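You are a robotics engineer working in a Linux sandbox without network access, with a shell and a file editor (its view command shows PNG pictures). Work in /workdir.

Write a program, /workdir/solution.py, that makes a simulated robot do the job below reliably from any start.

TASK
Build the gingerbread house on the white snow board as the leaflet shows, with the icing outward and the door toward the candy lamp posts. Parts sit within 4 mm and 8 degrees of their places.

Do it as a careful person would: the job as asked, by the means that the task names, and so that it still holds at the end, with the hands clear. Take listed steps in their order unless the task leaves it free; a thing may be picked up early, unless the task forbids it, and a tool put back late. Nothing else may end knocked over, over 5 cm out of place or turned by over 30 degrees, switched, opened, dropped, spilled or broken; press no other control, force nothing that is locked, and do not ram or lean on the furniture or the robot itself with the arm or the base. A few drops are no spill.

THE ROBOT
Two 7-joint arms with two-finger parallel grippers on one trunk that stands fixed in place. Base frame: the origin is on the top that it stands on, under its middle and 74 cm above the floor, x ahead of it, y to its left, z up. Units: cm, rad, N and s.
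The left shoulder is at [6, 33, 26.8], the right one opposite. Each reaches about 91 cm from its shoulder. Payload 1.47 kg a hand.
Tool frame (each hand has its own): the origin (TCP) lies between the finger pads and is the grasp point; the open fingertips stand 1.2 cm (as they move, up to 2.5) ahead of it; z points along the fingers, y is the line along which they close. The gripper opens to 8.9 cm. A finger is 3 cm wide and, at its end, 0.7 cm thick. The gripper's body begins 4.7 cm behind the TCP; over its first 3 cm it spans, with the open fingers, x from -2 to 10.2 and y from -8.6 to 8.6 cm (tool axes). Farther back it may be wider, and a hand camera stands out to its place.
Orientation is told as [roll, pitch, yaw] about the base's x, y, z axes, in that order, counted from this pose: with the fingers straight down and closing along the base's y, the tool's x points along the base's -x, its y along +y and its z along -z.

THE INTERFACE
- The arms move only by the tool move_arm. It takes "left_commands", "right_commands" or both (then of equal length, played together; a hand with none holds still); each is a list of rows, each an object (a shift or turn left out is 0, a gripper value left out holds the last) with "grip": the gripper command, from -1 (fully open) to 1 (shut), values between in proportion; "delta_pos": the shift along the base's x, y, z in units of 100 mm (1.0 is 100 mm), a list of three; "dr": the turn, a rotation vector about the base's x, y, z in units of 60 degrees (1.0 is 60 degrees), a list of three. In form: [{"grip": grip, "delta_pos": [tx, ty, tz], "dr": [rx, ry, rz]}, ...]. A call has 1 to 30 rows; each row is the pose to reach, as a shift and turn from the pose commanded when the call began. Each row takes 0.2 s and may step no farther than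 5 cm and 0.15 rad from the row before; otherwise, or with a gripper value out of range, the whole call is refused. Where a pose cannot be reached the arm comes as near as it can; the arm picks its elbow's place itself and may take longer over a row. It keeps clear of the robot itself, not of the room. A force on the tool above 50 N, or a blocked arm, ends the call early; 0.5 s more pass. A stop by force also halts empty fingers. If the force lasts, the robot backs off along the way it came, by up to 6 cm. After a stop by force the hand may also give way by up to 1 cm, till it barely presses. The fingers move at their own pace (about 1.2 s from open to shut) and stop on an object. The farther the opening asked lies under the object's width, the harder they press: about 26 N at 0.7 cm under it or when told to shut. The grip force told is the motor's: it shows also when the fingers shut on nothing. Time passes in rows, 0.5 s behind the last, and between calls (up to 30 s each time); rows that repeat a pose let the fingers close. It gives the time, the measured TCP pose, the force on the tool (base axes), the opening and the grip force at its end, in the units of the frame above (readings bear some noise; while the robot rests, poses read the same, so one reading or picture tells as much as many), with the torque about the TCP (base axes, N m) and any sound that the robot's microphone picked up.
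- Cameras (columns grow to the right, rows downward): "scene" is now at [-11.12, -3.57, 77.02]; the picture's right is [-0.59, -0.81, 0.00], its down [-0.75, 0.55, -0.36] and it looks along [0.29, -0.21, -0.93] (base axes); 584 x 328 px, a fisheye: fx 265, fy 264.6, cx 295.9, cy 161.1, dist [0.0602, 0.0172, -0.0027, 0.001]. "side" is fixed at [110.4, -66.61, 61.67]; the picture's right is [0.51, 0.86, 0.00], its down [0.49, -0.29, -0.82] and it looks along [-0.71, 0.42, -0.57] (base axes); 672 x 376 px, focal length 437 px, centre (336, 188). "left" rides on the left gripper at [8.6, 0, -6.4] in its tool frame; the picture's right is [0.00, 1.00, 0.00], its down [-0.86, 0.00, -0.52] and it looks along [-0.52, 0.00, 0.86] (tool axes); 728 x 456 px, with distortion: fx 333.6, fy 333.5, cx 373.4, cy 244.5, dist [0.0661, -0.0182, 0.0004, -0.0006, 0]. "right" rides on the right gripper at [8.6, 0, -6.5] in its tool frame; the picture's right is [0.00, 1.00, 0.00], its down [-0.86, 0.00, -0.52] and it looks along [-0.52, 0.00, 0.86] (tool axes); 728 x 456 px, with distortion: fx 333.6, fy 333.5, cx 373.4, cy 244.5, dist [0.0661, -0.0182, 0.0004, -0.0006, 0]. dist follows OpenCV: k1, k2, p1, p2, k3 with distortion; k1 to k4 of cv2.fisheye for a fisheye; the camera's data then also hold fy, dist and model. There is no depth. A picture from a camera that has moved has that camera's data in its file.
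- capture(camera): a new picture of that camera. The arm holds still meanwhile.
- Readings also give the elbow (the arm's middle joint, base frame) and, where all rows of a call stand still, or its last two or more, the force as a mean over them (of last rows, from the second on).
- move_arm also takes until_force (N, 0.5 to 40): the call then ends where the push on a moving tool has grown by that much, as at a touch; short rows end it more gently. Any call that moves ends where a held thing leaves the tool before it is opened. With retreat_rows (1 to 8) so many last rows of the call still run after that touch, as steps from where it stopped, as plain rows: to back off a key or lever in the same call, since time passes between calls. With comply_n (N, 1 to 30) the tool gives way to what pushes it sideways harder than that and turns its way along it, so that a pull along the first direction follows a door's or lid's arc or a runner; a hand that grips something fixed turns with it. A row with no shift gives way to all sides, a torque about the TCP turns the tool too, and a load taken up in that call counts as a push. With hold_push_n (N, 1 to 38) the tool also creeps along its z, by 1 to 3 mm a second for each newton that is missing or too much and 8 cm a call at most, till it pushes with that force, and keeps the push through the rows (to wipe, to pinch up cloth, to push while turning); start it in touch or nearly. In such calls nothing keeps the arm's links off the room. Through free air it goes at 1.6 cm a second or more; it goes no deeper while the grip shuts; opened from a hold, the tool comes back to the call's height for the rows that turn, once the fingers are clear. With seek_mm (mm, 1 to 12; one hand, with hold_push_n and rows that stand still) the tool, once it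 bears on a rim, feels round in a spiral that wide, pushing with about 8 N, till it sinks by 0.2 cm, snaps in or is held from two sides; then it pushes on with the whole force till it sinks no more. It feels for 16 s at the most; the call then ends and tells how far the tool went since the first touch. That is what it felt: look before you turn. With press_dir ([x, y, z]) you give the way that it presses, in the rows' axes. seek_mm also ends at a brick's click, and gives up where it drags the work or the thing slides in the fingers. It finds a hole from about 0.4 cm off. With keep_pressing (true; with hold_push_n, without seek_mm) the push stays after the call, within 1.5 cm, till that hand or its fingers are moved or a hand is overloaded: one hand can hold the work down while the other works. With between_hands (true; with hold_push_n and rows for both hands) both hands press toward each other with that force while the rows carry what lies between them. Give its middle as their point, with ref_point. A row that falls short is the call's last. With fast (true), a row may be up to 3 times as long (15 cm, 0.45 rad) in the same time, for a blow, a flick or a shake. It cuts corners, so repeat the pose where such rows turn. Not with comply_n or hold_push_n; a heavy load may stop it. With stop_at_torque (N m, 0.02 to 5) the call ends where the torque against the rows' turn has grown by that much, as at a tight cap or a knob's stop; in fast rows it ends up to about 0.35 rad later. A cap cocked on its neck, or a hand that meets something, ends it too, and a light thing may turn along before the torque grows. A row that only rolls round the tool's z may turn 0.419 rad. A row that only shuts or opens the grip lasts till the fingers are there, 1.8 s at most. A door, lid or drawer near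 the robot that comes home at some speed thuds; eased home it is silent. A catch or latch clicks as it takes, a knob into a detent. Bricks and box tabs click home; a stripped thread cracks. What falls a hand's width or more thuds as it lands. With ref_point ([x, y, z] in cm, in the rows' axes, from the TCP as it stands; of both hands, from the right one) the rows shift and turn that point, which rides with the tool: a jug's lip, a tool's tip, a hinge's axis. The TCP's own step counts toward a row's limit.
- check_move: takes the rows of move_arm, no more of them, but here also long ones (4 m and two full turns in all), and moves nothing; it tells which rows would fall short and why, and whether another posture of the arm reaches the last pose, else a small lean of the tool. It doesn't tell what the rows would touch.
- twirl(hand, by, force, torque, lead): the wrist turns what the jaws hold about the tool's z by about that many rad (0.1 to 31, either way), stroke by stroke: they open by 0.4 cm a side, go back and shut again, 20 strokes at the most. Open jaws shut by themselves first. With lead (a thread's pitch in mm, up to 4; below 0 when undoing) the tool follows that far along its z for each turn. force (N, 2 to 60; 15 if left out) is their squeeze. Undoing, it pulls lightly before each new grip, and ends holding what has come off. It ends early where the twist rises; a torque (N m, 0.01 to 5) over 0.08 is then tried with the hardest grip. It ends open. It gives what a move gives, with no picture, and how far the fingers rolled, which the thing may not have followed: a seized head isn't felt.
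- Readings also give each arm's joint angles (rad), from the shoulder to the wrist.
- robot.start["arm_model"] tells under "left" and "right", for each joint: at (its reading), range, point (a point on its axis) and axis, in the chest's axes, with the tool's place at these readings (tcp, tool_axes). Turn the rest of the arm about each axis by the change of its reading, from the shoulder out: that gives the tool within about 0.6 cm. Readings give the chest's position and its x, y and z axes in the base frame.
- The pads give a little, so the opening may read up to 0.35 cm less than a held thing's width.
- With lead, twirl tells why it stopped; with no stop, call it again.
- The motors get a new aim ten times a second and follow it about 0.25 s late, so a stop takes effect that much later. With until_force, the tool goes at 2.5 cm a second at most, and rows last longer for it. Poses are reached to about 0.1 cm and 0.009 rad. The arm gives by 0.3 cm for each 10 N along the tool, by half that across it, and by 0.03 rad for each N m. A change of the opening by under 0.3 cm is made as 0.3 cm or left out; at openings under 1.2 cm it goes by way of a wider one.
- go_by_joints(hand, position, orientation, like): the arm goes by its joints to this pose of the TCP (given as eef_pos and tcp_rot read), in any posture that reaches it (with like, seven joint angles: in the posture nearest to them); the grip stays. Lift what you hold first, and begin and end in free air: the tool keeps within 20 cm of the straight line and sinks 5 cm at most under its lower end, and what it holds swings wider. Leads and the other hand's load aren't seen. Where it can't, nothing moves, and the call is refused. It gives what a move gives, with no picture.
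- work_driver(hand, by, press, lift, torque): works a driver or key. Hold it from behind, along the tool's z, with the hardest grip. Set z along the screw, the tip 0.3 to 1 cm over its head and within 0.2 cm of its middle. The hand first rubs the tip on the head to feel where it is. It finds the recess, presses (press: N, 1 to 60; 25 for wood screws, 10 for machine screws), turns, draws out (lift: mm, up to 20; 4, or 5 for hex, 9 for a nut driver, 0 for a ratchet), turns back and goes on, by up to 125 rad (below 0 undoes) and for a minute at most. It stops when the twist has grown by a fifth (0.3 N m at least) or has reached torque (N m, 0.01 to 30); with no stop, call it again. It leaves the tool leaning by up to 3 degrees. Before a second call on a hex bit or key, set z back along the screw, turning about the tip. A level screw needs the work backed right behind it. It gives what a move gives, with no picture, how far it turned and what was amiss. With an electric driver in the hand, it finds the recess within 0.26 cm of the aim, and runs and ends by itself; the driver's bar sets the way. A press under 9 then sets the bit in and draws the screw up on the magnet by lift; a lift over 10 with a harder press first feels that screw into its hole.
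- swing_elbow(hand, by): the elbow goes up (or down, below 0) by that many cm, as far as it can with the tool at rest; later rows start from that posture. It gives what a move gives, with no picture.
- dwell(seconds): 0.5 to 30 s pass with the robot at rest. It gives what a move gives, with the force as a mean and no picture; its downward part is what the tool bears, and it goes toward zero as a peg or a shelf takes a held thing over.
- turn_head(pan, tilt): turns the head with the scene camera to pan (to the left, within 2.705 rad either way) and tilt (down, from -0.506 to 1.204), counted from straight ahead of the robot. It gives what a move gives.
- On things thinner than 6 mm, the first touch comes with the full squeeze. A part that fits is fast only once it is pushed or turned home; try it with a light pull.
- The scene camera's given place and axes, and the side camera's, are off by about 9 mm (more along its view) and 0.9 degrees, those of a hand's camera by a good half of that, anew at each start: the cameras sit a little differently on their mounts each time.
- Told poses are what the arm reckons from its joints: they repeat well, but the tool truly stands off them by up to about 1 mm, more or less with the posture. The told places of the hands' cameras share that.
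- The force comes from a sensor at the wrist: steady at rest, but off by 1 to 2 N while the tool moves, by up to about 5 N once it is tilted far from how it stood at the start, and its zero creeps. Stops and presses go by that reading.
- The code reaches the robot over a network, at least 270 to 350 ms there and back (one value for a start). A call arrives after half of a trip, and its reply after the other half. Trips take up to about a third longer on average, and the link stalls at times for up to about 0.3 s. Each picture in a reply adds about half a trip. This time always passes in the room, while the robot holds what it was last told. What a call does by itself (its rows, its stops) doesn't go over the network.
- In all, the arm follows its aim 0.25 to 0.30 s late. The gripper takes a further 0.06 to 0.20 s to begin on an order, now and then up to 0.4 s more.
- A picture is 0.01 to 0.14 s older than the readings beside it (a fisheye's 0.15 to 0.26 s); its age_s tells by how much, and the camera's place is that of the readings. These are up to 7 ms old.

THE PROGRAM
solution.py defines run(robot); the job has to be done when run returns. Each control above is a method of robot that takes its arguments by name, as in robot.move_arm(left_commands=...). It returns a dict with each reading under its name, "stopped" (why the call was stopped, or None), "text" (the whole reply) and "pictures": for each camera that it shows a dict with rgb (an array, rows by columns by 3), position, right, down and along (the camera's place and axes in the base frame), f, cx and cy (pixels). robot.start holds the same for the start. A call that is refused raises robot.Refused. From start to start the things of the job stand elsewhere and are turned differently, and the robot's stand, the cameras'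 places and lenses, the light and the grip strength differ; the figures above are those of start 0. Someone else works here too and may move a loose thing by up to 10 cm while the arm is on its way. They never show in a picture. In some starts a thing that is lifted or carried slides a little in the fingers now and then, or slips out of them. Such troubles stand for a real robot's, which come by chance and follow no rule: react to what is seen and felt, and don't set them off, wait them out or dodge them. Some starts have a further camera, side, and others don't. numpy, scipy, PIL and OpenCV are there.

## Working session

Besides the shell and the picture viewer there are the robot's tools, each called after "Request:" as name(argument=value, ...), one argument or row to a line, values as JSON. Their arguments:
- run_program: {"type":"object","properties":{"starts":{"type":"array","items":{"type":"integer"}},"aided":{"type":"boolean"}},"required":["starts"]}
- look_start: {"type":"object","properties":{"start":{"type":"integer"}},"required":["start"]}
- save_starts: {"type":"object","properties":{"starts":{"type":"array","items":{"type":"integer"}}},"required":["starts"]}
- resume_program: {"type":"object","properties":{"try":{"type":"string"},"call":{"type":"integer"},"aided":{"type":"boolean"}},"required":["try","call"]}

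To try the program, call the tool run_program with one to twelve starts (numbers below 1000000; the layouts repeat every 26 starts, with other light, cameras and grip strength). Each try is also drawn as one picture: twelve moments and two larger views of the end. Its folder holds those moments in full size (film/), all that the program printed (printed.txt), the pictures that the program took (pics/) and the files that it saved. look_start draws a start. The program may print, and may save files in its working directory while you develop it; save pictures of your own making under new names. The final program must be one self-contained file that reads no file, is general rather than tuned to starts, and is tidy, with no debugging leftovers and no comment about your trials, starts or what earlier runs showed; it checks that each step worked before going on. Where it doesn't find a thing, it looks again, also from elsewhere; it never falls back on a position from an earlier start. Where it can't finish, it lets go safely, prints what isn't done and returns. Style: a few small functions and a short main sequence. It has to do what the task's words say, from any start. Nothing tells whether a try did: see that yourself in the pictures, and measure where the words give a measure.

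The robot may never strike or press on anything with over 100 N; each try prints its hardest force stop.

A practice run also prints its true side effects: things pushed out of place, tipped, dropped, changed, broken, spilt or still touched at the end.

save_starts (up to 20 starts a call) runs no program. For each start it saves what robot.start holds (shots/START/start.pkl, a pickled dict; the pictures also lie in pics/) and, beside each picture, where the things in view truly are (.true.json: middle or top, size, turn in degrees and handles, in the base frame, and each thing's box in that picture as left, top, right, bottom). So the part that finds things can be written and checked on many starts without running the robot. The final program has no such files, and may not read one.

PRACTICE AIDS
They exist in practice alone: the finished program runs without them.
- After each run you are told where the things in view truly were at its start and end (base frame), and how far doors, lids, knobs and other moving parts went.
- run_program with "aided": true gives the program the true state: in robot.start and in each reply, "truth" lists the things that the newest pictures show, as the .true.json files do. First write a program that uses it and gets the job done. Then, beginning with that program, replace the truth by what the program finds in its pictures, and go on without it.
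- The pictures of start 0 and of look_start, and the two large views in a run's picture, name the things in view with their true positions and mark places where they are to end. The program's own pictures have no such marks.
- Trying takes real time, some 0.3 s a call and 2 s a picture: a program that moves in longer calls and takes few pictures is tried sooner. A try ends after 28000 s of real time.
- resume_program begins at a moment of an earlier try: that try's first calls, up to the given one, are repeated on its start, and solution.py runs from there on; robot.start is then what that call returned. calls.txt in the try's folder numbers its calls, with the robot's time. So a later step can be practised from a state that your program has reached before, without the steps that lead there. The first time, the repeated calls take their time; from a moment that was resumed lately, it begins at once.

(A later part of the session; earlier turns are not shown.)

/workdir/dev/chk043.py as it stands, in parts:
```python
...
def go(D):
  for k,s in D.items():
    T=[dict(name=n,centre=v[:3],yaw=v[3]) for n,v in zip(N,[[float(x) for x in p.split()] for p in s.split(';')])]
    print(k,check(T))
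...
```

View /workdir/runs/050_start660/film.png

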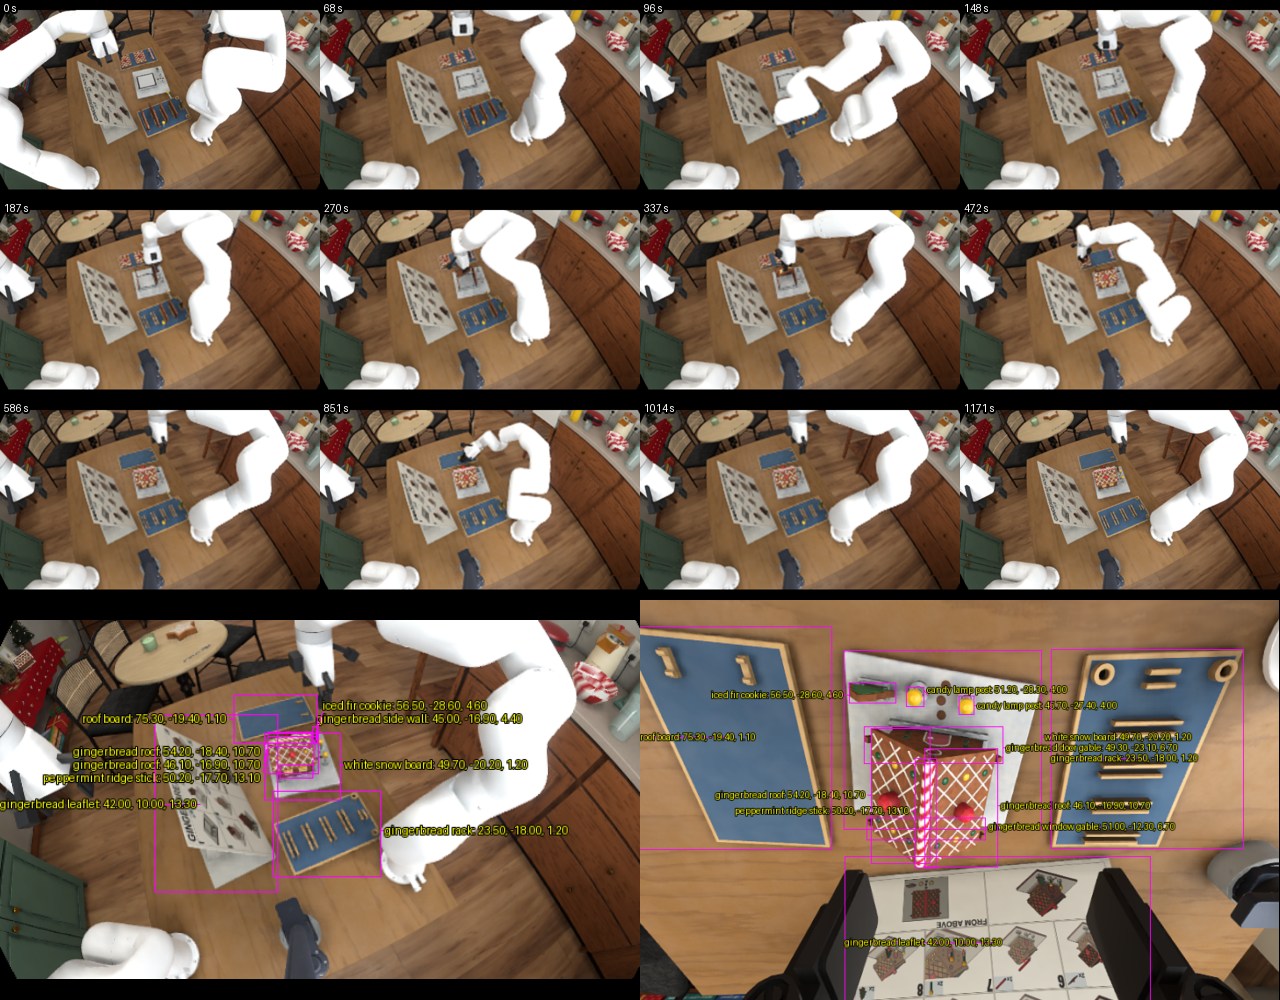

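Request:
run_program(
  starts=[662,663,664,665,666,667,668,669,670,671,672,673],
  aided=false,
)

```text
start 662: the program ran to its end; ended at 828 s after 334 calls; force stops 0; side effects: none; picture: runs/051_start662/film.png
truly, at the start (base frame, cm): white snow board middle [50.2, -21.2, 1.2], turned 0.0 degrees; gingerbread window gable middle [23.5, -6.8, 6.5], turned 0.0 degrees; gingerbread door gable middle [23.5, -12.4, 6.5], turned 0.0 degrees; gingerbread side wall middle [23.5, -18.0, 4.2], turned 0.0 degrees; gingerbread side wall middle [23.5, -23.6, 4.2], turned 0.0 degrees; gingerbread roof middle [72.5, -8.6, 2.3], turned 90.0 degrees; gingerbread roof middle [72.5, -20.2, 2.3], turned 90.0 degrees; peppermint ridge stick middle [72.5, -29.2, 2.3], turned 90.0 degrees; candy lamp post middle [14.0, -24.7, 2.8], turned 30.0 degrees; candy lamp post middle [33.2, -24.2, 2.8], turned 159.0 degrees; iced fir cookie middle [23.5, -29.2, 4.4], turned 0.0 degrees; gingerbread leaflet middle [38.9, 11.5, 13.3], turned -12.0 degrees; gingerbread rack middle [23.5, -18.0, 1.2], turned 0.0 degrees; roof board middle [72.5, -18.0, 1.1], turned 0.0 degrees
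truly, at the end (base frame, cm): white snow board middle [50.2, -21.2, 1.2], turned 0.0 degrees; gingerbread window gable middle [50.2, -13.2, 6.7], turned 180.0 degrees; gingerbread door gable middle [50.2, -24.1, 6.7], turned 0.0 degrees; gingerbread side wall middle [55.3, -18.6, 4.4], turned 90.0 degrees; gingerbread side wall middle [45.1, -18.7, 4.4], turned -90.0 degrees; gingerbread roof middle [54.3, -18.6, 10.7], turned 0.0 degrees; gingerbread roof middle [46.0, -18.6, 10.7], turned 180.0 degrees; peppermint ridge stick middle [50.2, -18.6, 13.1], turned 180.0 degrees; candy lamp post middle [47.3, -29.0, 4.0], turned -86.0 degrees; candy lamp post middle [52.9, -29.0, 4.0], turned 25.0 degrees; iced fir cookie middle [58.1, -28.4, 4.6], turned 0.0 degrees; gingerbread rack middle [23.5, -18.0, 1.2], turned 0.0 degrees; gingerbread leaflet middle [38.9, 11.5, 13.3], turned -12.0 degrees; roof board middle [72.5, -18.0, 1.1], turned 0.0 degrees
The house is built.

start 663: the program ran to its end; ended at 1135 s after 443 calls; force stops 0; side effects: none; picture: runs/051_start663/film.png
truly, at the start (base frame, cm): white snow board middle [47.8, -17.4, 1.2], turned -2.0 degrees; gingerbread window gable middle [23.5, -6.8, 6.5], turned 0.0 degrees; gingerbread door gable middle [23.5, -12.4, 6.5], turned 0.0 degrees; gingerbread side wall middle [23.5, -18.0, 4.2], turned 0.0 degrees; gingerbread side wall middle [23.5, -23.6, 4.2], turned 0.0 degrees; gingerbread roof middle [77.5, -1.2, 1.9], turned 94.0 degrees; gingerbread roof middle [72.5, -20.2, 2.3], turned 90.0 degrees; peppermint ridge stick middle [72.5, -29.2, 2.3], turned 90.0 degrees; candy lamp post middle [15.7, -21.5, 3.8], turned -105.0 degrees; candy lamp post middle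 [34.7, -18.2, 1.4], turned 119.0 degrees; iced fir cookie middle [23.5, -29.2, 4.4], turned 0.0 degrees; gingerbread leaflet middle [46.5, 10.3, 13.3], turned 1.0 degrees; gingerbread rack middle [23.5, -18.0, 1.2], turned 0.0 degrees
truly, at the end (base frame, cm): white snow board middle [47.6, -17.4, 1.2], turned -2.0 degrees; gingerbread window gable middle [48.0, -9.6, 6.7], turned 177.0 degrees; gingerbread door gable middle [47.5, -20.5, 6.7], turned -3.0 degrees; gingerbread side wall middle [52.9, -15.2, 4.4], turned 88.0 degrees; gingerbread side wall middle [42.6, -14.8, 4.4], turned -92.0 degrees; gingerbread roof middle [51.9, -15.2, 10.7], turned -3.0 degrees; gingerbread roof middle [43.6, -14.8, 10.7], turned 178.0 degrees; peppermint ridge stick middle [47.8, -15.0, 13.1], turned 178.0 degrees; candy lamp post middle [44.5, -25.1, 4.0], turned 138.0 degrees; candy lamp post middle [50.1, -25.4, 4.0], turned -51.0 degrees; iced fir cookie middle [55.4, -25.0, 4.6], turned -3.0 degrees; gingerbread rack middle [23.5, -18.0, 1.2], turned 0.0 degrees; gingerbread leaflet middle [46.5, 10.3, 13.3], turned 1.0 degrees; roof board middle [72.5, -18.0, 1.1], turned 0.0 degrees
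The house is built.

start 664: the program ran to its end; ended at 831 s after 326 calls; force stops 0; side effects: none; picture: runs/051_start664/film.png
truly, at the start (base frame, cm): white snow board middle [48.6, -19.8, 1.2], turned -8.0 degrees; gingerbread window gable middle [24.4, -7.1, 6.5], turned -1.0 degrees; gingerbread door gable middle [24.3, -12.7, 6.5], turned -1.0 degrees; gingerbread side wall middle [24.2, -18.3, 4.2], turned -1.0 degrees; gingerbread side wall middle [24.1, -23.9, 4.2], turned -1.0 degrees; gingerbread roof middle [72.5, -8.6, 2.3], turned 90.0 degrees; gingerbread roof middle [72.5, -20.2, 2.3], turned 90.0 degrees; peppermint ridge stick middle [72.5, -29.2, 2.3], turned 90.0 degrees; candy lamp post middle [15.8, -18.1, 3.8], turned 155.0 degrees; candy lamp post middle [31.9, -26.1, 3.8], turned -175.0 degrees; iced fir cookie middle [24.0, -29.5, 4.4], turned -1.0 degrees; gingerbread leaflet middle [47.5, 12.3, 13.3], turned 11.0 degrees; gingerbread rack middle [24.2, -18.3, 1.2], turned -1.0 degrees; roof board middle [72.5, -18.0, 1.1], turned 0.0 degrees
truly, at the end (base frame, cm): white snow board middle [48.5, -19.7, 1.2], turned -8.0 degrees; gingerbread window gable middle [49.6, -11.8, 6.7], turned 172.0 degrees; gingerbread door gable middle [48.0, -22.7, 6.7], turned -8.0 degrees; gingerbread side wall middle [53.9, -17.9, 4.4], turned 82.0 degrees; gingerbread side wall middle [43.7, -16.6, 4.4], turned -98.0 degrees; gingerbread roof middle [52.9, -17.8, 10.7], turned -8.0 degrees; gingerbread roof middle [44.7, -16.7, 10.7], turned 172.0 degrees; peppermint ridge stick middle [48.8, -17.2, 13.1], turned 172.0 degrees; candy lamp post middle [44.6, -27.1, 4.0], turned 4.0 degrees; candy lamp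 post middle [50.1, -27.9, 4.0], turned 38.0 degrees; iced fir cookie middle [55.3, -28.0, 4.6], turned -8.0 degrees; gingerbread rack middle [24.2, -18.3, 1.2], turned -1.0 degrees; roof board middle [72.5, -18.0, 1.1], turned 0.0 degrees; gingerbread leaflet middle [47.5, 12.3, 13.3], turned 11.0 degrees
The house is built.

start 665: the program ran to its end; ended at 1425 s after 566 calls; force stops 0; side effects: none; picture: runs/051_start665/film.png
truly, at the start (base frame, cm): white snow board middle [49.3, -17.3, 1.2], turned 18.0 degrees; gingerbread window gable middle [23.5, -6.8, 6.5], turned 0.0 degrees; gingerbread door gable middle [23.5, -12.4, 6.5], turned 0.0 degrees; gingerbread side wall middle [23.5, -18.0, 4.2], turned 0.0 degrees; gingerbread side wall middle [23.5, -23.6, 4.2], turned 0.0 degrees; gingerbread roof middle [76.0, -10.3, 2.3], turned 85.0 degrees; gingerbread roof middle [75.0, -21.9, 2.3], turned 85.0 degrees; peppermint ridge stick middle [74.3, -30.9, 2.3], turned 85.0 degrees; candy lamp post middle [12.2, -23.9, 0.7], turned -88.0 degrees; candy lamp post middle [34.8, -23.0, 0.7], turned -97.0 degrees; iced fir cookie middle [23.5, -29.2, 4.4], turned 0.0 degrees; gingerbread leaflet middle [42.7, 11.2, 13.3], turned 6.0 degrees; roof board middle [75.2, -19.7, 1.1], turned -5.0 degrees; gingerbread rack middle [23.5, -18.0, 1.2], turned 0.0 degrees
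truly, at the end (base frame, cm): white snow board middle [49.2, -17.3, 1.2], turned 18.0 degrees; gingerbread window gable middle [46.8, -9.8, 6.7], turned -162.0 degrees; gingerbread door gable middle [50.1, -20.1, 6.7], turned 18.0 degrees; gingerbread side wall middle [53.4, -13.3, 4.4], turned 108.0 degrees; gingerbread side wall middle [43.6, -16.4, 4.4], turned -72.0 degrees; gingerbread roof middle [52.4, -13.7, 10.7], turned 18.0 degrees; gingerbread roof middle [44.5, -16.2, 10.7], turned -162.0 degrees; peppermint ridge stick middle [48.4, -14.9, 13.1], turned -162.0 degrees; candy lamp post middle [48.9, -25.6, 4.0], turned 171.0 degrees; candy lamp post middle [54.2, -23.9, 4.0], turned -87.0 degrees; iced fir cookie middle [59.0, -21.8, 4.6], turned 17.0 degrees; gingerbread rack middle [23.5, -18.0, 1.2], turned 0.0 degrees; gingerbread leaflet middle [42.7, 11.2, 13.3], turned 6.0 degrees; roof board middle [75.2, -19.7, 1.1], turned -5.0 degrees
The house is built.

start 666: the program ran to its end; ended at 923 s after 356 calls; force stops 0; side effects: none; picture: runs/051_start666/film.png
truly, at the start (base frame, cm): white snow board middle [48.3, -17.3, 1.2], turned -5.0 degrees; gingerbread window gable middle [23.5, -6.8, 6.5], turned 0.0 degrees; gingerbread door gable middle [23.5, -12.4, 6.5], turned 0.0 degrees; gingerbread side wall middle [23.5, -18.0, 4.2], turned 0.0 degrees; gingerbread side wall middle [23.5, -23.6, 4.2], turned 0.0 degrees; gingerbread roof middle [72.7, -8.8, 2.3], turned 91.0 degrees; gingerbread roof middle [72.8, -20.4, 2.3], turned 91.0 degrees; peppermint ridge stick middle [72.9, -29.4, 2.3], turned 91.0 degrees; candy lamp post middle [14.1, -20.2, 2.8], turned -137.0 degrees; candy lamp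 post middle [31.7, -24.5, 3.8], turned -127.0 degrees; iced fir cookie middle [23.5, -29.2, 4.4], turned 0.0 degrees; gingerbread leaflet middle [45.2, 12.1, 13.3], turned 0.0 degrees; gingerbread rack middle [23.5, -18.0, 1.2], turned 0.0 degrees
truly, at the end (base frame, cm): white snow board middle [48.3, -17.3, 1.2], turned -5.0 degrees; gingerbread window gable middle [49.1, -9.3, 6.7], turned 175.0 degrees; gingerbread door gable middle [48.1, -20.3, 6.7], turned -5.0 degrees; gingerbread side wall middle [53.7, -15.2, 4.4], turned 85.0 degrees; gingerbread side wall middle [43.4, -14.3, 4.4], turned -95.0 degrees; gingerbread roof middle [44.5, -14.4, 10.7], turned 175.0 degrees; gingerbread roof middle [52.7, -15.1, 10.7], turned -5.0 degrees; peppermint ridge stick middle [48.6, -14.8, 13.1], turned 175.0 degrees; candy lamp post middle [44.8, -24.8, 4.0], turned 80.0 degrees; candy lamp post middle [50.4, -25.3, 4.0], turned 179.0 degrees; iced fir cookie middle [55.6, -25.2, 4.6], turned -5.0 degrees; gingerbread rack middle [23.5, -18.0, 1.2], turned 0.0 degrees; gingerbread leaflet middle [45.2, 12.1, 13.3], turned 0.0 degrees; roof board middle [72.8, -18.2, 1.1], turned 1.0 degrees
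right roof: a part has moved
The house is built.

start 667: the program ran to its end; ended at 835 s after 332 calls; force stops 0; side effects: none; picture: runs/051_start667/film.png
truly, at the start (base frame, cm): white snow board middle [50.6, -22.2, 1.2], turned -1.0 degrees; gingerbread window gable middle [23.5, -6.8, 6.5], turned 0.0 degrees; gingerbread door gable middle [23.5, -12.4, 6.5], turned 0.0 degrees; gingerbread side wall middle [23.5, -18.0, 4.2], turned 0.0 degrees; gingerbread side wall middle [23.5, -23.6, 4.2], turned 0.0 degrees; gingerbread roof middle [72.5, -8.6, 2.3], turned 90.0 degrees; gingerbread roof middle [72.5, -20.2, 2.3], turned 90.0 degrees; peppermint ridge stick middle [72.5, -29.2, 2.3], turned 90.0 degrees; candy lamp post middle [17.4, -20.8, 3.8], turned -100.0 degrees; candy lamp post middle [34.0, -19.1, 2.8], turned -148.0 degrees; iced fir cookie middle [23.5, -29.2, 4.4], turned 0.0 degrees; gingerbread leaflet middle [50.4, 11.7, 13.3], turned 5.0 degrees; gingerbread rack middle [23.5, -18.0, 1.2], turned 0.0 degrees; roof board middle [72.5, -18.0, 1.1], turned 0.0 degrees
truly, at the end (base frame, cm): white snow board middle [50.4, -22.2, 1.2], turned -1.0 degrees; gingerbread window gable middle [50.6, -14.3, 6.7], turned 179.0 degrees; gingerbread door gable middle [50.3, -25.2, 6.7], turned -1.0 degrees; gingerbread side wall middle [55.6, -19.8, 4.4], turned 89.0 degrees; gingerbread side wall middle [45.3, -19.7, 4.4], turned -91.0 degrees; gingerbread roof middle [54.6, -19.8, 10.7], turned -1.0 degrees; gingerbread roof middle [46.3, -19.6, 10.7], turned 179.0 degrees; peppermint ridge stick middle [50.5, -19.7, 13.1], turned 179.0 degrees; candy lamp post middle [47.5, -30.0, 4.0], turned 103.0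 degrees; candy lamp post middle [53.1, -30.0, 4.0], turned 109.0 degrees; iced fir cookie middle [58.3, -29.6, 4.6], turned -1.0 degrees; gingerbread rack middle [23.5, -18.0, 1.2], turned 0.0 degrees; roof board middle [72.5, -18.0, 1.1], turned 0.0 degrees; gingerbread leaflet middle [50.4, 11.7, 13.3], turned 5.0 degrees
The house is built.

start 668: the program ran to its end; ended at 806 s after 328 calls; force stops 0; side effects: none; picture: runs/051_start668/film.png
truly, at the start (base frame, cm): white snow board middle [47.8, -19.9, 1.2], turned 7.0 degrees; gingerbread window gable middle [23.6, -6.7, 6.5], turned 1.0 degrees; gingerbread door gable middle [23.7, -12.3, 6.5], turned 1.0 degrees; gingerbread side wall middle [23.7, -17.8, 4.2], turned 1.0 degrees; gingerbread side wall middle [23.8, -23.4, 4.2], turned 1.0 degrees; gingerbread roof middle [73.7, -9.3, 2.3], turned 90.0 degrees; gingerbread roof middle [73.8, -20.9, 2.3], turned 90.0 degrees; peppermint ridge stick middle [73.9, -29.9, 2.3], turned 90.0 degrees; candy lamp post middle [19.7, -33.3, 2.8], turned 72.0 degrees; candy lamp post middle [31.5, -23.4, 3.8], turned 117.0 degrees; iced fir cookie middle [23.9, -29.0, 4.4], turned 1.0 degrees; gingerbread leaflet middle [48.7, 10.0, 13.3], turned -4.0 degrees; gingerbread rack middle [23.7, -17.8, 1.2], turned 1.0 degrees
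truly, at the end (base frame, cm): white snow board middle [47.9, -19.8, 1.2], turned 7.0 degrees; gingerbread window gable middle [47.0, -12.0, 6.7], turned -173.0 degrees; gingerbread door gable middle [48.3, -22.9, 6.7], turned 7.0 degrees; gingerbread side wall middle [52.7, -16.7, 4.4], turned 97.0 degrees; gingerbread side wall middle [42.5, -18.1, 4.4], turned -83.0 degrees; gingerbread roof middle [51.8, -16.9, 10.7], turned 7.0 degrees; gingerbread roof middle [43.5, -17.9, 10.7], turned -173.0 degrees; peppermint ridge stick middle [47.6, -17.3, 13.1], turned -173.0 degrees; candy lamp post middle [46.1, -28.0, 4.0], turned 37.0 degrees; candy lamp post middle [51.6, -27.3, 4.0], turned -22.0 degrees; iced fir cookie middle [56.8, -26.0, 4.6], turned 7.0 degrees; gingerbread rack middle [23.7, -17.9, 1.2], turned 1.0 degrees; gingerbread leaflet middle [48.7, 10.0, 13.3], turned -4.0 degrees; roof board middle [73.8, -18.7, 1.1], turned 0.0 degrees
The house is built.

start 669: the program ran to its end; ended at 909 s after 360 calls; force stops 0; side effects: none; picture: runs/051_start669/film.png
truly, at the start (base frame, cm): white snow board middle [47.7, -23.8, 1.2], turned 2.0 degrees; gingerbread window gable middle [25.0, -7.6, 6.5], turned -4.0 degrees; gingerbread door gable middle [24.6, -13.2, 6.5], turned -4.0 degrees; gingerbread side wall middle [24.3, -18.8, 4.2], turned -4.0 degrees; gingerbread side wall middle [23.9, -24.4, 4.2], turned -4.0 degrees; gingerbread roof middle [72.5, -8.6, 2.3], turned 90.0 degrees; gingerbread roof middle [72.5, -20.2, 2.3], turned 90.0 degrees; peppermint ridge stick middle [72.5, -29.2, 2.3], turned 90.0 degrees; candy lamp post middle [17.4, -20.9, 3.8], turned 114.0 degrees; candy lamp post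 middle [28.5, -21.9, 3.8], turned 145.0 degrees; iced fir cookie middle [23.5, -30.0, 4.4], turned -4.0 degrees; gingerbread leaflet middle [41.7, 11.9, 13.3], turned 13.0 degrees; gingerbread rack middle [24.3, -18.8, 1.2], turned -4.0 degrees; roof board middle [72.5, -18.0, 1.1], turned 0.0 degrees
truly, at the end (base frame, cm): white snow board middle [47.6, -23.8, 1.2], turned 2.0 degrees; gingerbread window gable middle [47.4, -15.8, 6.7], turned -178.0 degrees; gingerbread door gable middle [47.8, -26.8, 6.7], turned 2.0 degrees; gingerbread side wall middle [52.7, -21.1, 4.4], turned 92.0 degrees; gingerbread side wall middle [42.4, -21.6, 4.4], turned -88.0 degrees; gingerbread roof middle [51.7, -21.1, 10.7], turned 2.0 degrees; gingerbread roof middle [43.4, -21.4, 10.7], turned -178.0 degrees; peppermint ridge stick middle [47.6, -21.3, 13.1], turned -178.0 degrees; candy lamp post middle [45.1, -31.7, 4.0], turned -9.0 degrees; candy lamp post middle [50.7, -31.5, 4.0], turned 79.0 degrees; iced fir cookie middle [55.9, -30.7, 4.6], turned 2.0 degrees; gingerbread rack middle [24.3, -18.8, 1.2], turned -4.0 degrees; gingerbread leaflet middle [41.7, 11.9, 13.3], turned 13.0 degrees; roof board middle [72.5, -18.0, 1.1], turned 0.0 degrees
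right roof: stopped in row 14 (right hand): the held thing left the tool; the commanded pose is now the measured one
The house is built.

start 670: the program ran to its end; ended at 849 s after 334 calls; force stops 0; side effects: none; picture: runs/051_start670/film.png
truly, at the start (base frame, cm): white snow board middle [49.4, -20.7, 1.2], turned 3.0 degrees; gingerbread window gable middle [23.5, -6.8, 6.5], turned 0.0 degrees; gingerbread door gable middle [23.5, -12.4, 6.5], turned 0.0 degrees; gingerbread side wall middle [23.5, -18.0, 4.2], turned 0.0 degrees; gingerbread side wall middle [23.5, -23.6, 4.2], turned 0.0 degrees; gingerbread roof middle [74.7, -8.9, 2.3], turned 91.0 degrees; gingerbread roof middle [75.0, -20.5, 2.3], turned 91.0 degrees; peppermint ridge stick middle [75.2, -29.5, 2.3], turned 91.0 degrees; candy lamp post middle [15.7, -17.9, 3.8], turned -73.0 degrees; candy lamp post middle [33.4, -21.4, 2.8], turned 175.0 degrees; iced fir cookie middle [23.5, -29.2, 4.4], turned 0.0 degrees; gingerbread leaflet middle [45.0, 10.1, 13.3], turned 5.0 degrees; gingerbread rack middle [23.5, -18.0, 1.2], turned 0.0 degrees
truly, at the end (base frame, cm): white snow board middle [49.1, -20.7, 1.2], turned 3.0 degrees; gingerbread window gable middle [48.7, -12.7, 6.7], turned -177.0 degrees; gingerbread door gable middle [49.3, -23.7, 6.7], turned 4.0 degrees; gingerbread side wall middle [54.1, -17.9, 4.4], turned 93.0 degrees; gingerbread side wall middle [43.8, -18.6, 4.4], turned -87.0 degrees; gingerbread roof middle [53.1, -18.0, 10.7], turned 3.0 degrees; gingerbread roof middle [44.8, -18.4, 10.7], turned -177.0 degrees; peppermint ridge stick middle [49.0, -18.1, 13.1], turned -177.0 degrees; candy lamp post middle [46.7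, -28.6, 4.0], turned 125.0 degrees; candy lamp post middle [52.3, -28.4, 4.0], turned 16.0 degrees; iced fir cookie middle [57.5, -27.5, 4.6], turned 3.0 degrees; gingerbread rack middle [23.5, -18.0, 1.2], turned 0.0 degrees; gingerbread leaflet middle [45.0, 10.1, 13.3], turned 5.0 degrees; roof board middle [74.9, -18.3, 1.1], turned 1.0 degrees
The house is built.

start 671: the program ran to its end; ended at 800 s after 325 calls; force stops 0; side effects: none; picture: runs/051_start671/film.png
truly, at the start (base frame, cm): white snow board middle [48.7, -24.9, 1.2], turned 2.0 degrees; gingerbread window gable middle [23.8, -7.6, 6.5], turned 0.0 degrees; gingerbread door gable middle [23.8, -13.2, 6.5], turned 0.0 degrees; gingerbread side wall middle [23.8, -18.8, 4.2], turned 0.0 degrees; gingerbread side wall middle [23.8, -24.4, 4.2], turned 0.0 degrees; gingerbread roof middle [80.7, -4.7, 2.3], turned -152.0 degrees; gingerbread roof middle [72.5, -20.2, 2.3], turned 90.0 degrees; peppermint ridge stick middle [72.5, -29.2, 2.3], turned 90.0 degrees; candy lamp post middle [21.7, -33.1, 2.8], turned 126.0 degrees; candy lamp post middle [32.2, -19.0, 3.8], turned 72.0 degrees; iced fir cookie middle [23.8, -30.0, 4.4], turned 0.0 degrees; gingerbread leaflet middle [40.6, 11.1, 13.3], turned 0.0 degrees; gingerbread rack middle [23.8, -18.8, 1.2], turned 0.0 degrees; roof board middle [72.5, -18.0, 1.1], turned 0.0 degrees
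truly, at the end (base frame, cm): white snow board middle [48.7, -24.9, 1.2], turned 2.0 degrees; gingerbread window gable middle [48.5, -16.9, 6.7], turned -178.0 degrees; gingerbread door gable middle [48.8, -27.8, 6.7], turned 2.0 degrees; gingerbread side wall middle [43.5, -22.6, 4.4], turned -88.0 degrees; gingerbread side wall middle [53.8, -22.2, 4.4], turned 92.0 degrees; gingerbread roof middle [52.8, -22.2, 10.7], turned -178.0 degrees; gingerbread roof middle [44.5, -22.5, 10.7], turned -178.0 degrees; peppermint ridge stick middle [48.7, -22.4, 13.1], turned -178.0 degrees; candy lamp post middle [46.2, -32.8, 4.0], turned 130.0 degrees; candy lamp post middle [51.8, -32.6, 4.0], turned -54.0 degrees; iced fir cookie middle [56.9, -31.8, 4.6], turned 2.0 degrees; gingerbread rack middle [23.8, -18.8, 1.2], turned 0.0 degrees; gingerbread leaflet middle [40.6, 11.1, 13.3], turned 0.0 degrees; roof board middle [72.5, -18.0, 1.1], turned 0.0 degrees
The house is built.

start 672: the program ran to its end; ended at 819 s after 329 calls; force stops 0; side effects: none; picture: runs/051_start672/film.png
truly, at the start (base frame, cm): white snow board middle [46.9, -17.3, 1.2], turned -2.0 degrees; gingerbread window gable middle [24.6, -7.1, 6.5], turned 0.0 degrees; gingerbread door gable middle [24.6, -12.7, 6.5], turned 0.0 degrees; gingerbread side wall middle [24.6, -18.3, 4.2], turned 0.0 degrees; gingerbread side wall middle [24.6, -23.9, 4.2], turned 0.0 degrees; gingerbread roof middle [72.5, -8.6, 2.3], turned 90.0 degrees; gingerbread roof middle [72.5, -20.2, 2.3], turned 90.0 degrees; peppermint ridge stick middle [72.5, -29.2, 2.3], turned 90.0 degrees; candy lamp post middle [13.7, -18.1, 2.8], turned -96.0 degrees; candy lamp post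 middle [29.8, -27.4, 3.8], turned -36.0 degrees; iced fir cookie middle [24.6, -29.5, 4.4], turned 0.0 degrees; gingerbread leaflet middle [50.7, 12.0, 13.3], turned -3.0 degrees; gingerbread rack middle [24.6, -18.3, 1.2], turned 0.0 degrees; roof board middle [72.5, -18.0, 1.1], turned 0.0 degrees
truly, at the end (base frame, cm): white snow board middle [46.6, -17.3, 1.2], turned -2.0 degrees; gingerbread window gable middle [47.0, -9.4, 6.7], turned 178.0 degrees; gingerbread door gable middle [46.5, -20.2, 6.7], turned -2.0 degrees; gingerbread side wall middle [51.8, -15.0, 4.4], turned 88.0 degrees; gingerbread side wall middle [41.6, -14.7, 4.4], turned -92.0 degrees; gingerbread roof middle [50.9, -14.9, 10.7], turned -2.0 degrees; gingerbread roof middle [42.6, -14.6, 10.7], turned 178.0 degrees; peppermint ridge stick middle [46.8, -14.8, 13.1], turned 178.0 degrees; candy lamp post middle [43.5, -25.0, 4.0], turned 136.0 degrees; candy lamp post middle [49.2, -25.2, 4.0], turned -171.0 degrees; iced fir cookie middle [54.4, -24.8, 4.6], turned -2.0 degrees; gingerbread rack middle [24.6, -18.3, 1.2], turned 0.0 degrees; roof board middle [72.5, -18.0, 1.1], turned 0.0 degrees; gingerbread leaflet middle [50.7, 12.0, 13.3], turned -3.0 degrees
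The house is built.

start 673: the program ran to its end; ended at 815 s after 335 calls; force stops 0; side effects: none; picture: runs/051_start673/film.png
truly, at the start (base frame, cm): white snow board middle [47.8, -19.2, 1.2], turned -16.0 degrees; gingerbread window gable middle [23.5, -6.8, 6.5], turned 0.0 degrees; gingerbread door gable middle [23.5, -12.4, 6.5], turned 0.0 degrees; gingerbread side wall middle [23.5, -18.0, 4.2], turned 0.0 degrees; gingerbread side wall middle [23.5, -23.6, 4.2], turned 0.0 degrees; gingerbread roof middle [75.8, -9.9, 2.3], turned 85.0 degrees; gingerbread roof middle [74.8, -21.5, 2.3], turned 85.0 degrees; peppermint ridge stick middle [73.9, -30.4, 2.3], turned 85.0 degrees; candy lamp post middle [11.0, -24.2, 2.8], turned -53.0 degrees; candy lamp post middle [29.3, -26.8, 3.8], turned -14.0 degrees; iced fir cookie middle [23.5, -29.2, 4.4], turned 0.0 degrees; gingerbread leaflet middle [46.9, 10.6, 13.3], turned 1.0 degrees; gingerbread rack middle [23.5, -18.0, 1.2], turned 0.0 degrees; roof board middle [75.0, -19.3, 1.1], turned -5.0 degrees
truly, at the end (base frame, cm): white snow board middle [47.8, -19.2, 1.2], turned -16.0 degrees; gingerbread window gable middle [50.1, -11.5, 6.7], turned 164.0 degrees; gingerbread door gable middle [47.0, -22.0, 6.7], turned -16.0 degrees; gingerbread side wall middle [53.5, -18.2, 4.4], turned 74.0 degrees; gingerbread side wall middle [43.6, -15.4, 4.4], turned -106.0 degrees; gingerbread roof middle [52.5, -18.0, 10.7], turned -16.0 degrees; gingerbread roof middle [44.6, -15.6, 10.7], turned 164.0 degrees; peppermint ridge stick middle [48.5, -16.8, 13.1], turned 164.0 degrees; candy lamp post middle [43.0, -25.9, 4.0], turned 151.0 degrees; candy lamp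 post middle [48.4, -27.5, 4.0], turned -151.0 degrees; iced fir cookie middle [53.6, -28.3, 4.6], turned -16.0 degrees; gingerbread rack middle [23.5, -18.0, 1.2], turned 0.0 degrees; gingerbread leaflet middle [46.9, 10.6, 13.3], turned 1.0 degrees; roof board middle [75.0, -19.3, 1.1], turned -5.0 degrees
The house is built.
```

```bash
cd /workdir/dev; cat > chk051.py <<'E'
from chk043 import go
go({
662:"50.2 -21.2 1.2 0;50.2 -13.2 6.7 180;50.2 -24.1 6.7 0;55.3 -18.6 4.4 90;45.1 -18.7 4.4 -90;54.3 -18.6 10.7 0;46.0 -18.6 10.7 180;50.2 -18.6 13.1 180;47.3 -29.0 4.0 -86;52.9 -29.0 4.0 25;58.1 -28.4 4.6 0",
663:"47.6 -17.4 1.2 -2;48.0 -9.6 6.7 177;47.5 -20.5 6.7 -3;52.9 -15.2 4.4 88;42.6 -14.8 4.4 -92;51.9 -15.2 10.7 -3;43.6 -14.8 10.7 178;47.8 -15.0 13.1 178;44.5 -25.1 4.0 138;50.1 -25.4 4.0 -51;55.4 -25.0 4.6 -3",
664:"48.5 -19.7 1.2 -8;49.6 -11.8 6.7 172;48.0 -22.7 6.7 -8;53.9 -17.9 4.4 82;43.7 -16.6 4.4 -98;52.9 -17.8 10.7 -8;44.7 -16.7 10.7 172;48.8 -17.2 13.1 172;44.6 -27.1 4.0 4;50.1 -27.9 4.0 38;55.3 -28.0 4.6 -8",
665:"49.2 -17.3 1.2 18;46.8 -9.8 6.7 -162;50.1 -20.1 6.7 18;53.4 -13.3 4.4 108;43.6 -16.4 4.4 -72;52.4 -13.7 10.7 18;44.5 -16.2 10.7 -162;48.4 -14.9 13.1 -162;48.9 -25.6 4.0 171;54.2 -23.9 4.0 -87;59.0 -21.8 4.6 17",
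666:"48.3 -17.3 1.2 -5;49.1 -9.3 6.7 175;48.1 -20.3 6.7 -5;53.7 -15.2 4.4 85;43.4 -14.3 4.4 -95;44.5 -14.4 10.7 175;52.7 -15.1 10.7 -5;48.6 -14.8 13.1 175;44.8 -24.8 4.0 80;50.4 -25.3 4.0 179;55.6 -25.2 4.6 -5",
667:"50.4 -22.2 1.2 -1;50.6 -14.3 6.7 179;50.3 -25.2 6.7 -1;55.6 -19.8 4.4 89;45.3 -19.7 4.4 -91;54.6 -19.8 10.7 -1;46.3 -19.6 10.7 179;50.5 -19.7 13.1 179;47.5 -30.0 4.0 103;53.1 -30.0 4.0 109;58.3 -29.6 4.6 -1",
668:"47.9 -19.8 1.2 7;47.0 -12.0 6.7 -173;48.3 -22.9 6.7 7;52.7 -16.7 4.4 97;42.5 -18.1 4.4 -83;51.8 -16.9 10.7 7;43.5 -17.9 10.7 -173;47.6 -17.3 13.1 -173;46.1 -28.0 4.0 37;51.6 -27.3 4.0 -22;56.8 -26.0 4.6 7",
669:"47.6 -23.8 1.2 2;47.4 -15.8 6.7 -178;47.8 -26.8 6.7 2;52.7 -21.1 4.4 92;42.4 -21.6 4.4 -88;51.7 -21.1 10.7 2;43.4 -21.4 10.7 -178;47.6 -21.3 13.1 -178;45.1 -31.7 4.0 -9;50.7 -31.5 4.0 79;55.9 -30.7 4.6 2",
670:"49.1 -20.7 1.2 3;48.7 -12.7 6.7 -177;49.3 -23.7 6.7 4;54.1 -17.9 4.4 93;43.8 -18.6 4.4 -87;53.1 -18.0 10.7 3;44.8 -18.4 10.7 -177;49.0 -18.1 13.1 -177;46.7 -28.6 4.0 125;52.3 -28.4 4.0 16;57.5 -27.5 4.6 3",
671:"48.7 -24.9 1.2 2;48.5 -16.9 6.7 -178;48.8 -27.8 6.7 2;43.5 -22.6 4.4 -88;53.8 -22.2 4.4 92;52.8 -22.2 10.7 -178;44.5 -22.5 10.7 -178;48.7 -22.4 13.1 -178;46.2 -32.8 4.0 130;51.8 -32.6 4.0 -54;56.9 -31.8 4.6 2",
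672:"46.6 -17.3 1.2 -2;47.0 -9.4 6.7 178;46.5 -20.2 6.7 -2;51.8 -15.0 4.4 88;41.6 -14.7 4.4 -92;50.9 -14.9 10.7 -2;42.6 -14.6 10.7 178;46.8 -14.8 13.1 178;43.5 -25.0 4.0 136;49.2 -25.2 4.0 -171;54.4 -24.8 4.6 -2",
673:"47.8 -19.2 1.2 -16;50.1 -11.5 6.7 164;47.0 -22.0 6.7 -16;53.5 -18.2 4.4 74;43.6 -15.4 4.4 -106;52.5 -18.0 10.7 -16;44.6 -15.6 10.7 164;48.5 -16.8 13.1 164;43.0 -25.9 4.0 151;48.4 -27.5 4.0 -151;53.6 -28.3 4.6 -16",
})
E
python3 chk051.py; cat src/*.py | cmp - ../solution.py && echo "solution.py = sources"; ls -l --time-style=full-iso ../solution.py; ls ../runs/051_start669; grep -n -i "left the tool" ../runs/05[01]_*/printed.txt ../runs/05[01]_*/calls.txt | cut -c1-220; grep -c . ../runs/05[01]_*/printed.txt
```

```text
662 1mm/0 0mm/0 1mm/0 0mm/0 1mm/0 1mm/0 1mm/0 1mm/0 1mm/0 1mm/0
663 2mm/1 2mm/1 1mm/0 1mm/0 2mm/1 1mm/0 1mm/0 1mm/0 0mm/0 1mm/1
664 0mm/0 1mm/0 1mm/0 1mm/0 1mm/0 1mm/0 1mm/0 1mm/0 1mm/0 1mm/0
665 1mm/0 0mm/0 1mm/0 1mm/0 1mm/0 0mm/0 0mm/0 1mm/0 1mm/0 1mm/1
666 1mm/0 1mm/0 1mm/0 1mm/0 1mm/0 1mm/0 1mm/0 0mm/0 0mm/0 1mm/0
667 1mm/0 1mm/0 0mm/0 1mm/0 0mm/0 0mm/0 1mm/0 1mm/0 1mm/0 1mm/0
668 1mm/0 2mm/0 0mm/0 2mm/0 1mm/0 1mm/0 0mm/0 1mm/0 1mm/0 1mm/0
669 1mm/0 1mm/0 1mm/0 1mm/0 1mm/0 1mm/0 1mm/0 0mm/0 0mm/0 1mm/0
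670 1mm/0 1mm/1 0mm/0 1mm/0 0mm/0 0mm/0 1mm/0 1mm/0 0mm/0 0mm/0
671 1mm/0 0mm/0 1mm/0 0mm/0 1mm/0 1mm/0 1mm/0 0mm/0 0mm/0 0mm/0
672 1mm/0 0mm/0 0mm/0 1mm/0 1mm/0 1mm/0 1mm/0 1mm/0 0mm/0 1mm/0
673 1mm/0 0mm/0 1mm/0 1mm/0 1mm/0 1mm/0 0mm/0 1mm/0 0mm/0 1mm/0
solution.py = sources
-rw-r--r-- 1 agent agent 61541 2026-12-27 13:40:48.673719067 +0000 ../solution.py
calls.txt
film
film.png
pics
printed.txt
solution.py
../runs/051_start669/printed.txt:1:right roof: stopped in row 14 (right hand): the held thing left the tool; the commanded pose is now the measured one
../runs/050_start650/printed.txt:1
../runs/050_start651/printed.txt:1
../runs/050_start652/printed.txt:1
../runs/050_start653/printed.txt:2
../runs/050_start654/printed.txt:1
../runs/050_start655/printed.txt:1
../runs/050_start656/printed.txt:1
../runs/050_start657/printed.txt:1
../runs/050_start658/printed.txt:1
../runs/050_start659/printed.txt:1
../runs/050_start660/printed.txt:1
../runs/050_start661/printed.txt:1
../runs/051_start662/printed.txt:1
../runs/051_start663/printed.txt:1
../runs/051_start664/printed.txt:1
../runs/051_start665/printed.txt:1
../runs/051_start666/printed.txt:2
../runs/051_start667/printed.txt:1
../runs/051_start668/printed.txt:1
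../runs/051_start669/printed.txt:2
../runs/051_start670/printed.txt:1
../runs/051_start671/printed.txt:1
../runs/051_start672/printed.txt:1
../runs/051_start673/printed.txt:1
```

View /workdir/runs/051_start669/film.png

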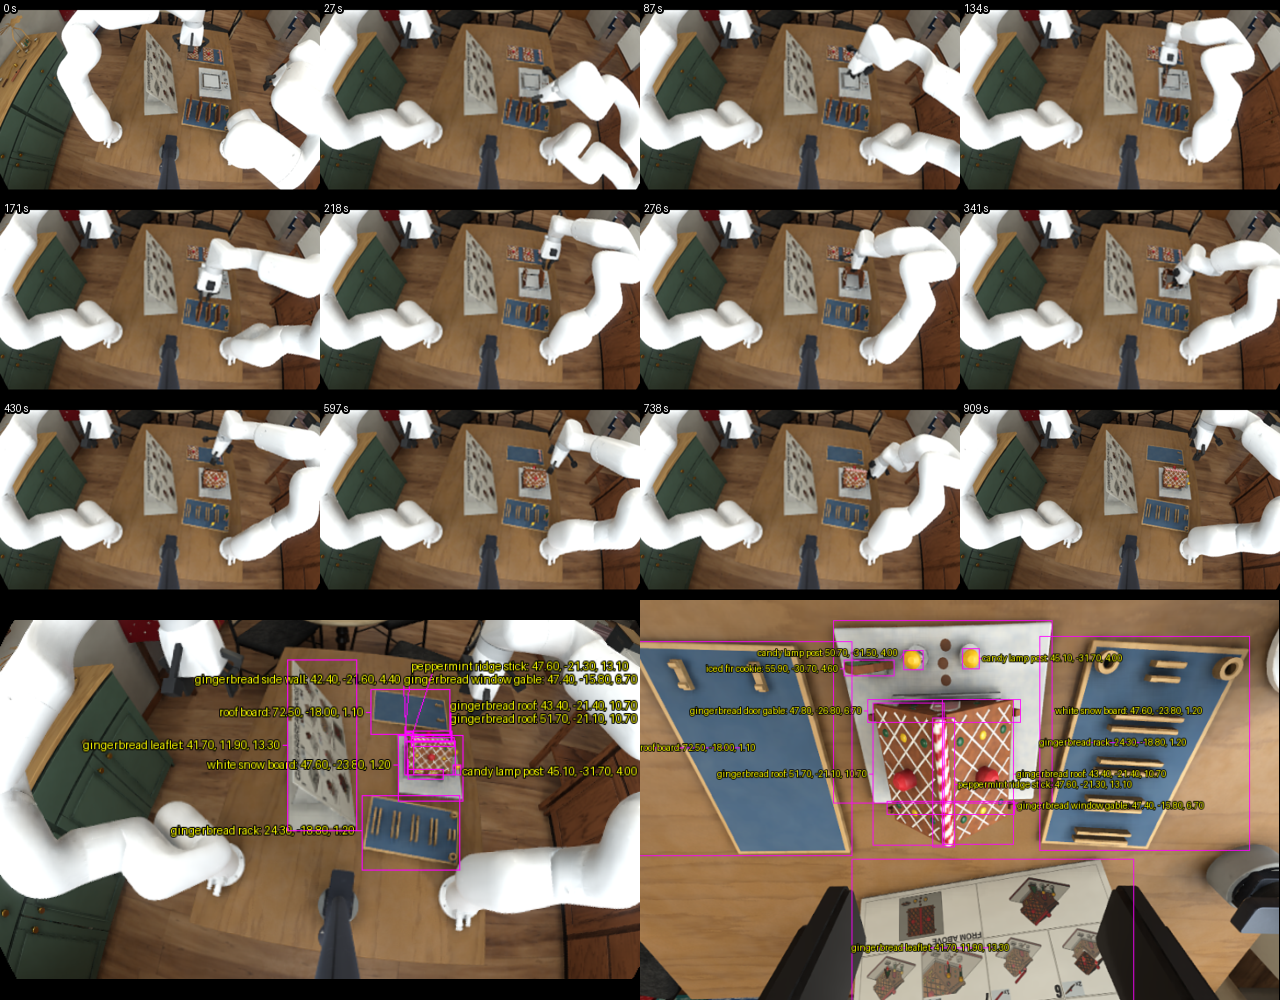

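Request:
run_program(
  starts=[674,675],
  aided=false,
)

```text
start 674: the program ran to its end; ended at 1045 s after 438 calls; force stops 0; side effects: none; picture: runs/052_start674/film.png
truly, at the start (base frame, cm): white snow board middle [51.3, -20.4, 1.2], turned -3.0 degrees; gingerbread window gable middle [23.5, -6.8, 6.5], turned 0.0 degrees; gingerbread door gable middle [23.5, -12.4, 6.5], turned 0.0 degrees; gingerbread side wall middle [23.5, -18.0, 4.2], turned 0.0 degrees; gingerbread side wall middle [23.5, -23.6, 4.2], turned 0.0 degrees; gingerbread roof middle [76.2, -9.6, 2.3], turned 86.0 degrees; gingerbread roof middle [75.4, -21.2, 2.3], turned 86.0 degrees; peppermint ridge stick middle [74.7, -30.2, 2.3], turned 86.0 degrees; candy lamp post middle [12.0, -18.3, 2.8], turned 75.0 degrees; candy lamp post middle [34.8, -25.0, 0.7], turned 88.0 degrees; iced fir cookie middle [23.5, -29.2, 4.4], turned 0.0 degrees; gingerbread leaflet middle [37.6, 9.9, 13.3], turned -1.0 degrees; gingerbread rack middle [23.5, -18.0, 1.2], turned 0.0 degrees
truly, at the end (base frame, cm): white snow board middle [51.0, -20.4, 1.2], turned -3.0 degrees; gingerbread window gable middle [51.5, -12.5, 6.7], turned 177.0 degrees; gingerbread door gable middle [50.9, -23.4, 6.7], turned -3.0 degrees; gingerbread side wall middle [56.3, -18.2, 4.4], turned 87.0 degrees; gingerbread side wall middle [46.0, -17.7, 4.4], turned -94.0 degrees; gingerbread roof middle [55.3, -18.1, 10.7], turned -3.0 degrees; gingerbread roof middle [47.0, -17.7, 10.7], turned 177.0 degrees; peppermint ridge stick middle [51.1, -18.0, 13.1], turned 177.0 degrees; candy lamp post middle [47.7, -28.0, 4.0], turned -83.0 degrees; candy lamp post middle [53.3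, -28.4, 4.0], turned -104.0 degrees; iced fir cookie middle [58.6, -28.1, 4.6], turned -3.0 degrees; gingerbread rack middle [23.5, -18.0, 1.2], turned 0.0 degrees; gingerbread leaflet middle [37.6, 9.9, 13.3], turned -1.0 degrees; roof board middle [75.5, -19.0, 1.1], turned -4.0 degrees
The house is built.

start 675: the program ran to its end; ended at 781 s after 331 calls; force stops 0; side effects: none; picture: runs/052_start675/film.png
truly, at the start (base frame, cm): white snow board middle [48.3, -21.8, 1.2], turned 5.0 degrees; gingerbread window gable middle [23.5, -6.8, 6.5], turned 0.0 degrees; gingerbread door gable middle [23.5, -12.4, 6.5], turned 0.0 degrees; gingerbread side wall middle [23.5, -18.0, 4.2], turned 0.0 degrees; gingerbread side wall middle [23.5, -23.6, 4.2], turned 0.0 degrees; gingerbread roof middle [72.5, -8.6, 2.3], turned 90.0 degrees; gingerbread roof middle [72.5, -20.2, 2.3], turned 90.0 degrees; peppermint ridge stick middle [72.5, -29.2, 2.3], turned 90.0 degrees; candy lamp post middle [14.0, -15.5, 2.8], turned -122.0 degrees; candy lamp post middle [30.1, -29.8, 3.8], turned 0.0 degrees; iced fir cookie middle [23.5, -29.2, 4.4], turned 0.0 degrees; gingerbread leaflet middle [41.6, 11.8, 13.3], turned -8.0 degrees; gingerbread rack middle [23.5, -18.0, 1.2], turned 0.0 degrees; roof board middle [72.5, -18.0, 1.1], turned 0.0 degrees
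truly, at the end (base frame, cm): white snow board middle [48.3, -21.8, 1.2], turned 5.0 degrees; gingerbread window gable middle [47.6, -13.9, 6.7], turned -175.0 degrees; gingerbread door gable middle [48.6, -24.8, 6.7], turned 5.0 degrees; gingerbread side wall middle [53.2, -18.8, 4.4], turned 95.0 degrees; gingerbread side wall middle [42.9, -19.8, 4.4], turned -85.0 degrees; gingerbread roof middle [52.2, -19.0, 10.7], turned 5.0 degrees; gingerbread roof middle [44.0, -19.7, 10.7], turned -175.0 degrees; peppermint ridge stick middle [48.1, -19.3, 13.1], turned -175.0 degrees; candy lamp post middle [46.2, -29.9, 4.0], turned 90.0 degrees; candy lamp post middle [51.8, -29.4, 4.0], turned -54.0 degrees; iced fir cookie middle [56.9, -28.3, 4.6], turned 5.0 degrees; gingerbread rack middle [23.5, -18.0, 1.2], turned 0.0 degrees; gingerbread leaflet middle [41.6, 11.8, 13.3], turned -8.0 degrees; roof board middle [72.5, -18.0, 1.1], turned 0.0 degrees
The house is built.
```

```bash
cd /workdir/dev; python3 - <<'E'
from chk043 import go
go({
674:"51.0 -20.4 1.2 -3;51.5 -12.5 6.7 177;50.9 -23.4 6.7 -3;56.3 -18.2 4.4 87;46.0 -17.7 4.4 -94;55.3 -18.1 10.7 -3;47.0 -17.7 10.7 177;51.1 -18.0 13.1 177;47.7 -28.0 4.0 -83;53.3 -28.4 4.0 -104;58.6 -28.1 4.6 -3",
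675:"48.3 -21.8 1.2 5;47.6 -13.9 6.7 -175;48.6 -24.8 6.7 5;53.2 -18.8 4.4 95;42.9 -19.8 4.4 -85;52.2 -19.0 10.7 5;44.0 -19.7 10.7 -175;48.1 -19.3 13.1 -175;46.2 -29.9 4.0 90;51.8 -29.4 4.0 -54;56.9 -28.3 4.6 5",
})
E
cmp ../solution.py ../runs/052_start675/solution.py && cmp ../solution.py ../runs/050_start650/solution.py && echo unchanged; tail -5 ../solution.py
```

```text
674 1mm/0 1mm/0 0mm/0 1mm/1 0mm/0 0mm/0 1mm/0 1mm/0 1mm/0 1mm/0
675 0mm/0 1mm/0 1mm/0 1mm/0 1mm/0 1mm/0 0mm/0 1mm/0 1mm/0 0mm/0
unchanged
            tries[step.name] += unsure
            unsure = True
    builder.finish()
    undone = [step.name for step in STEPS if builder.site.misfit(step) > 1]
    print("Not done: " + ", ".join(undone) if undone else "The house is built.")
```

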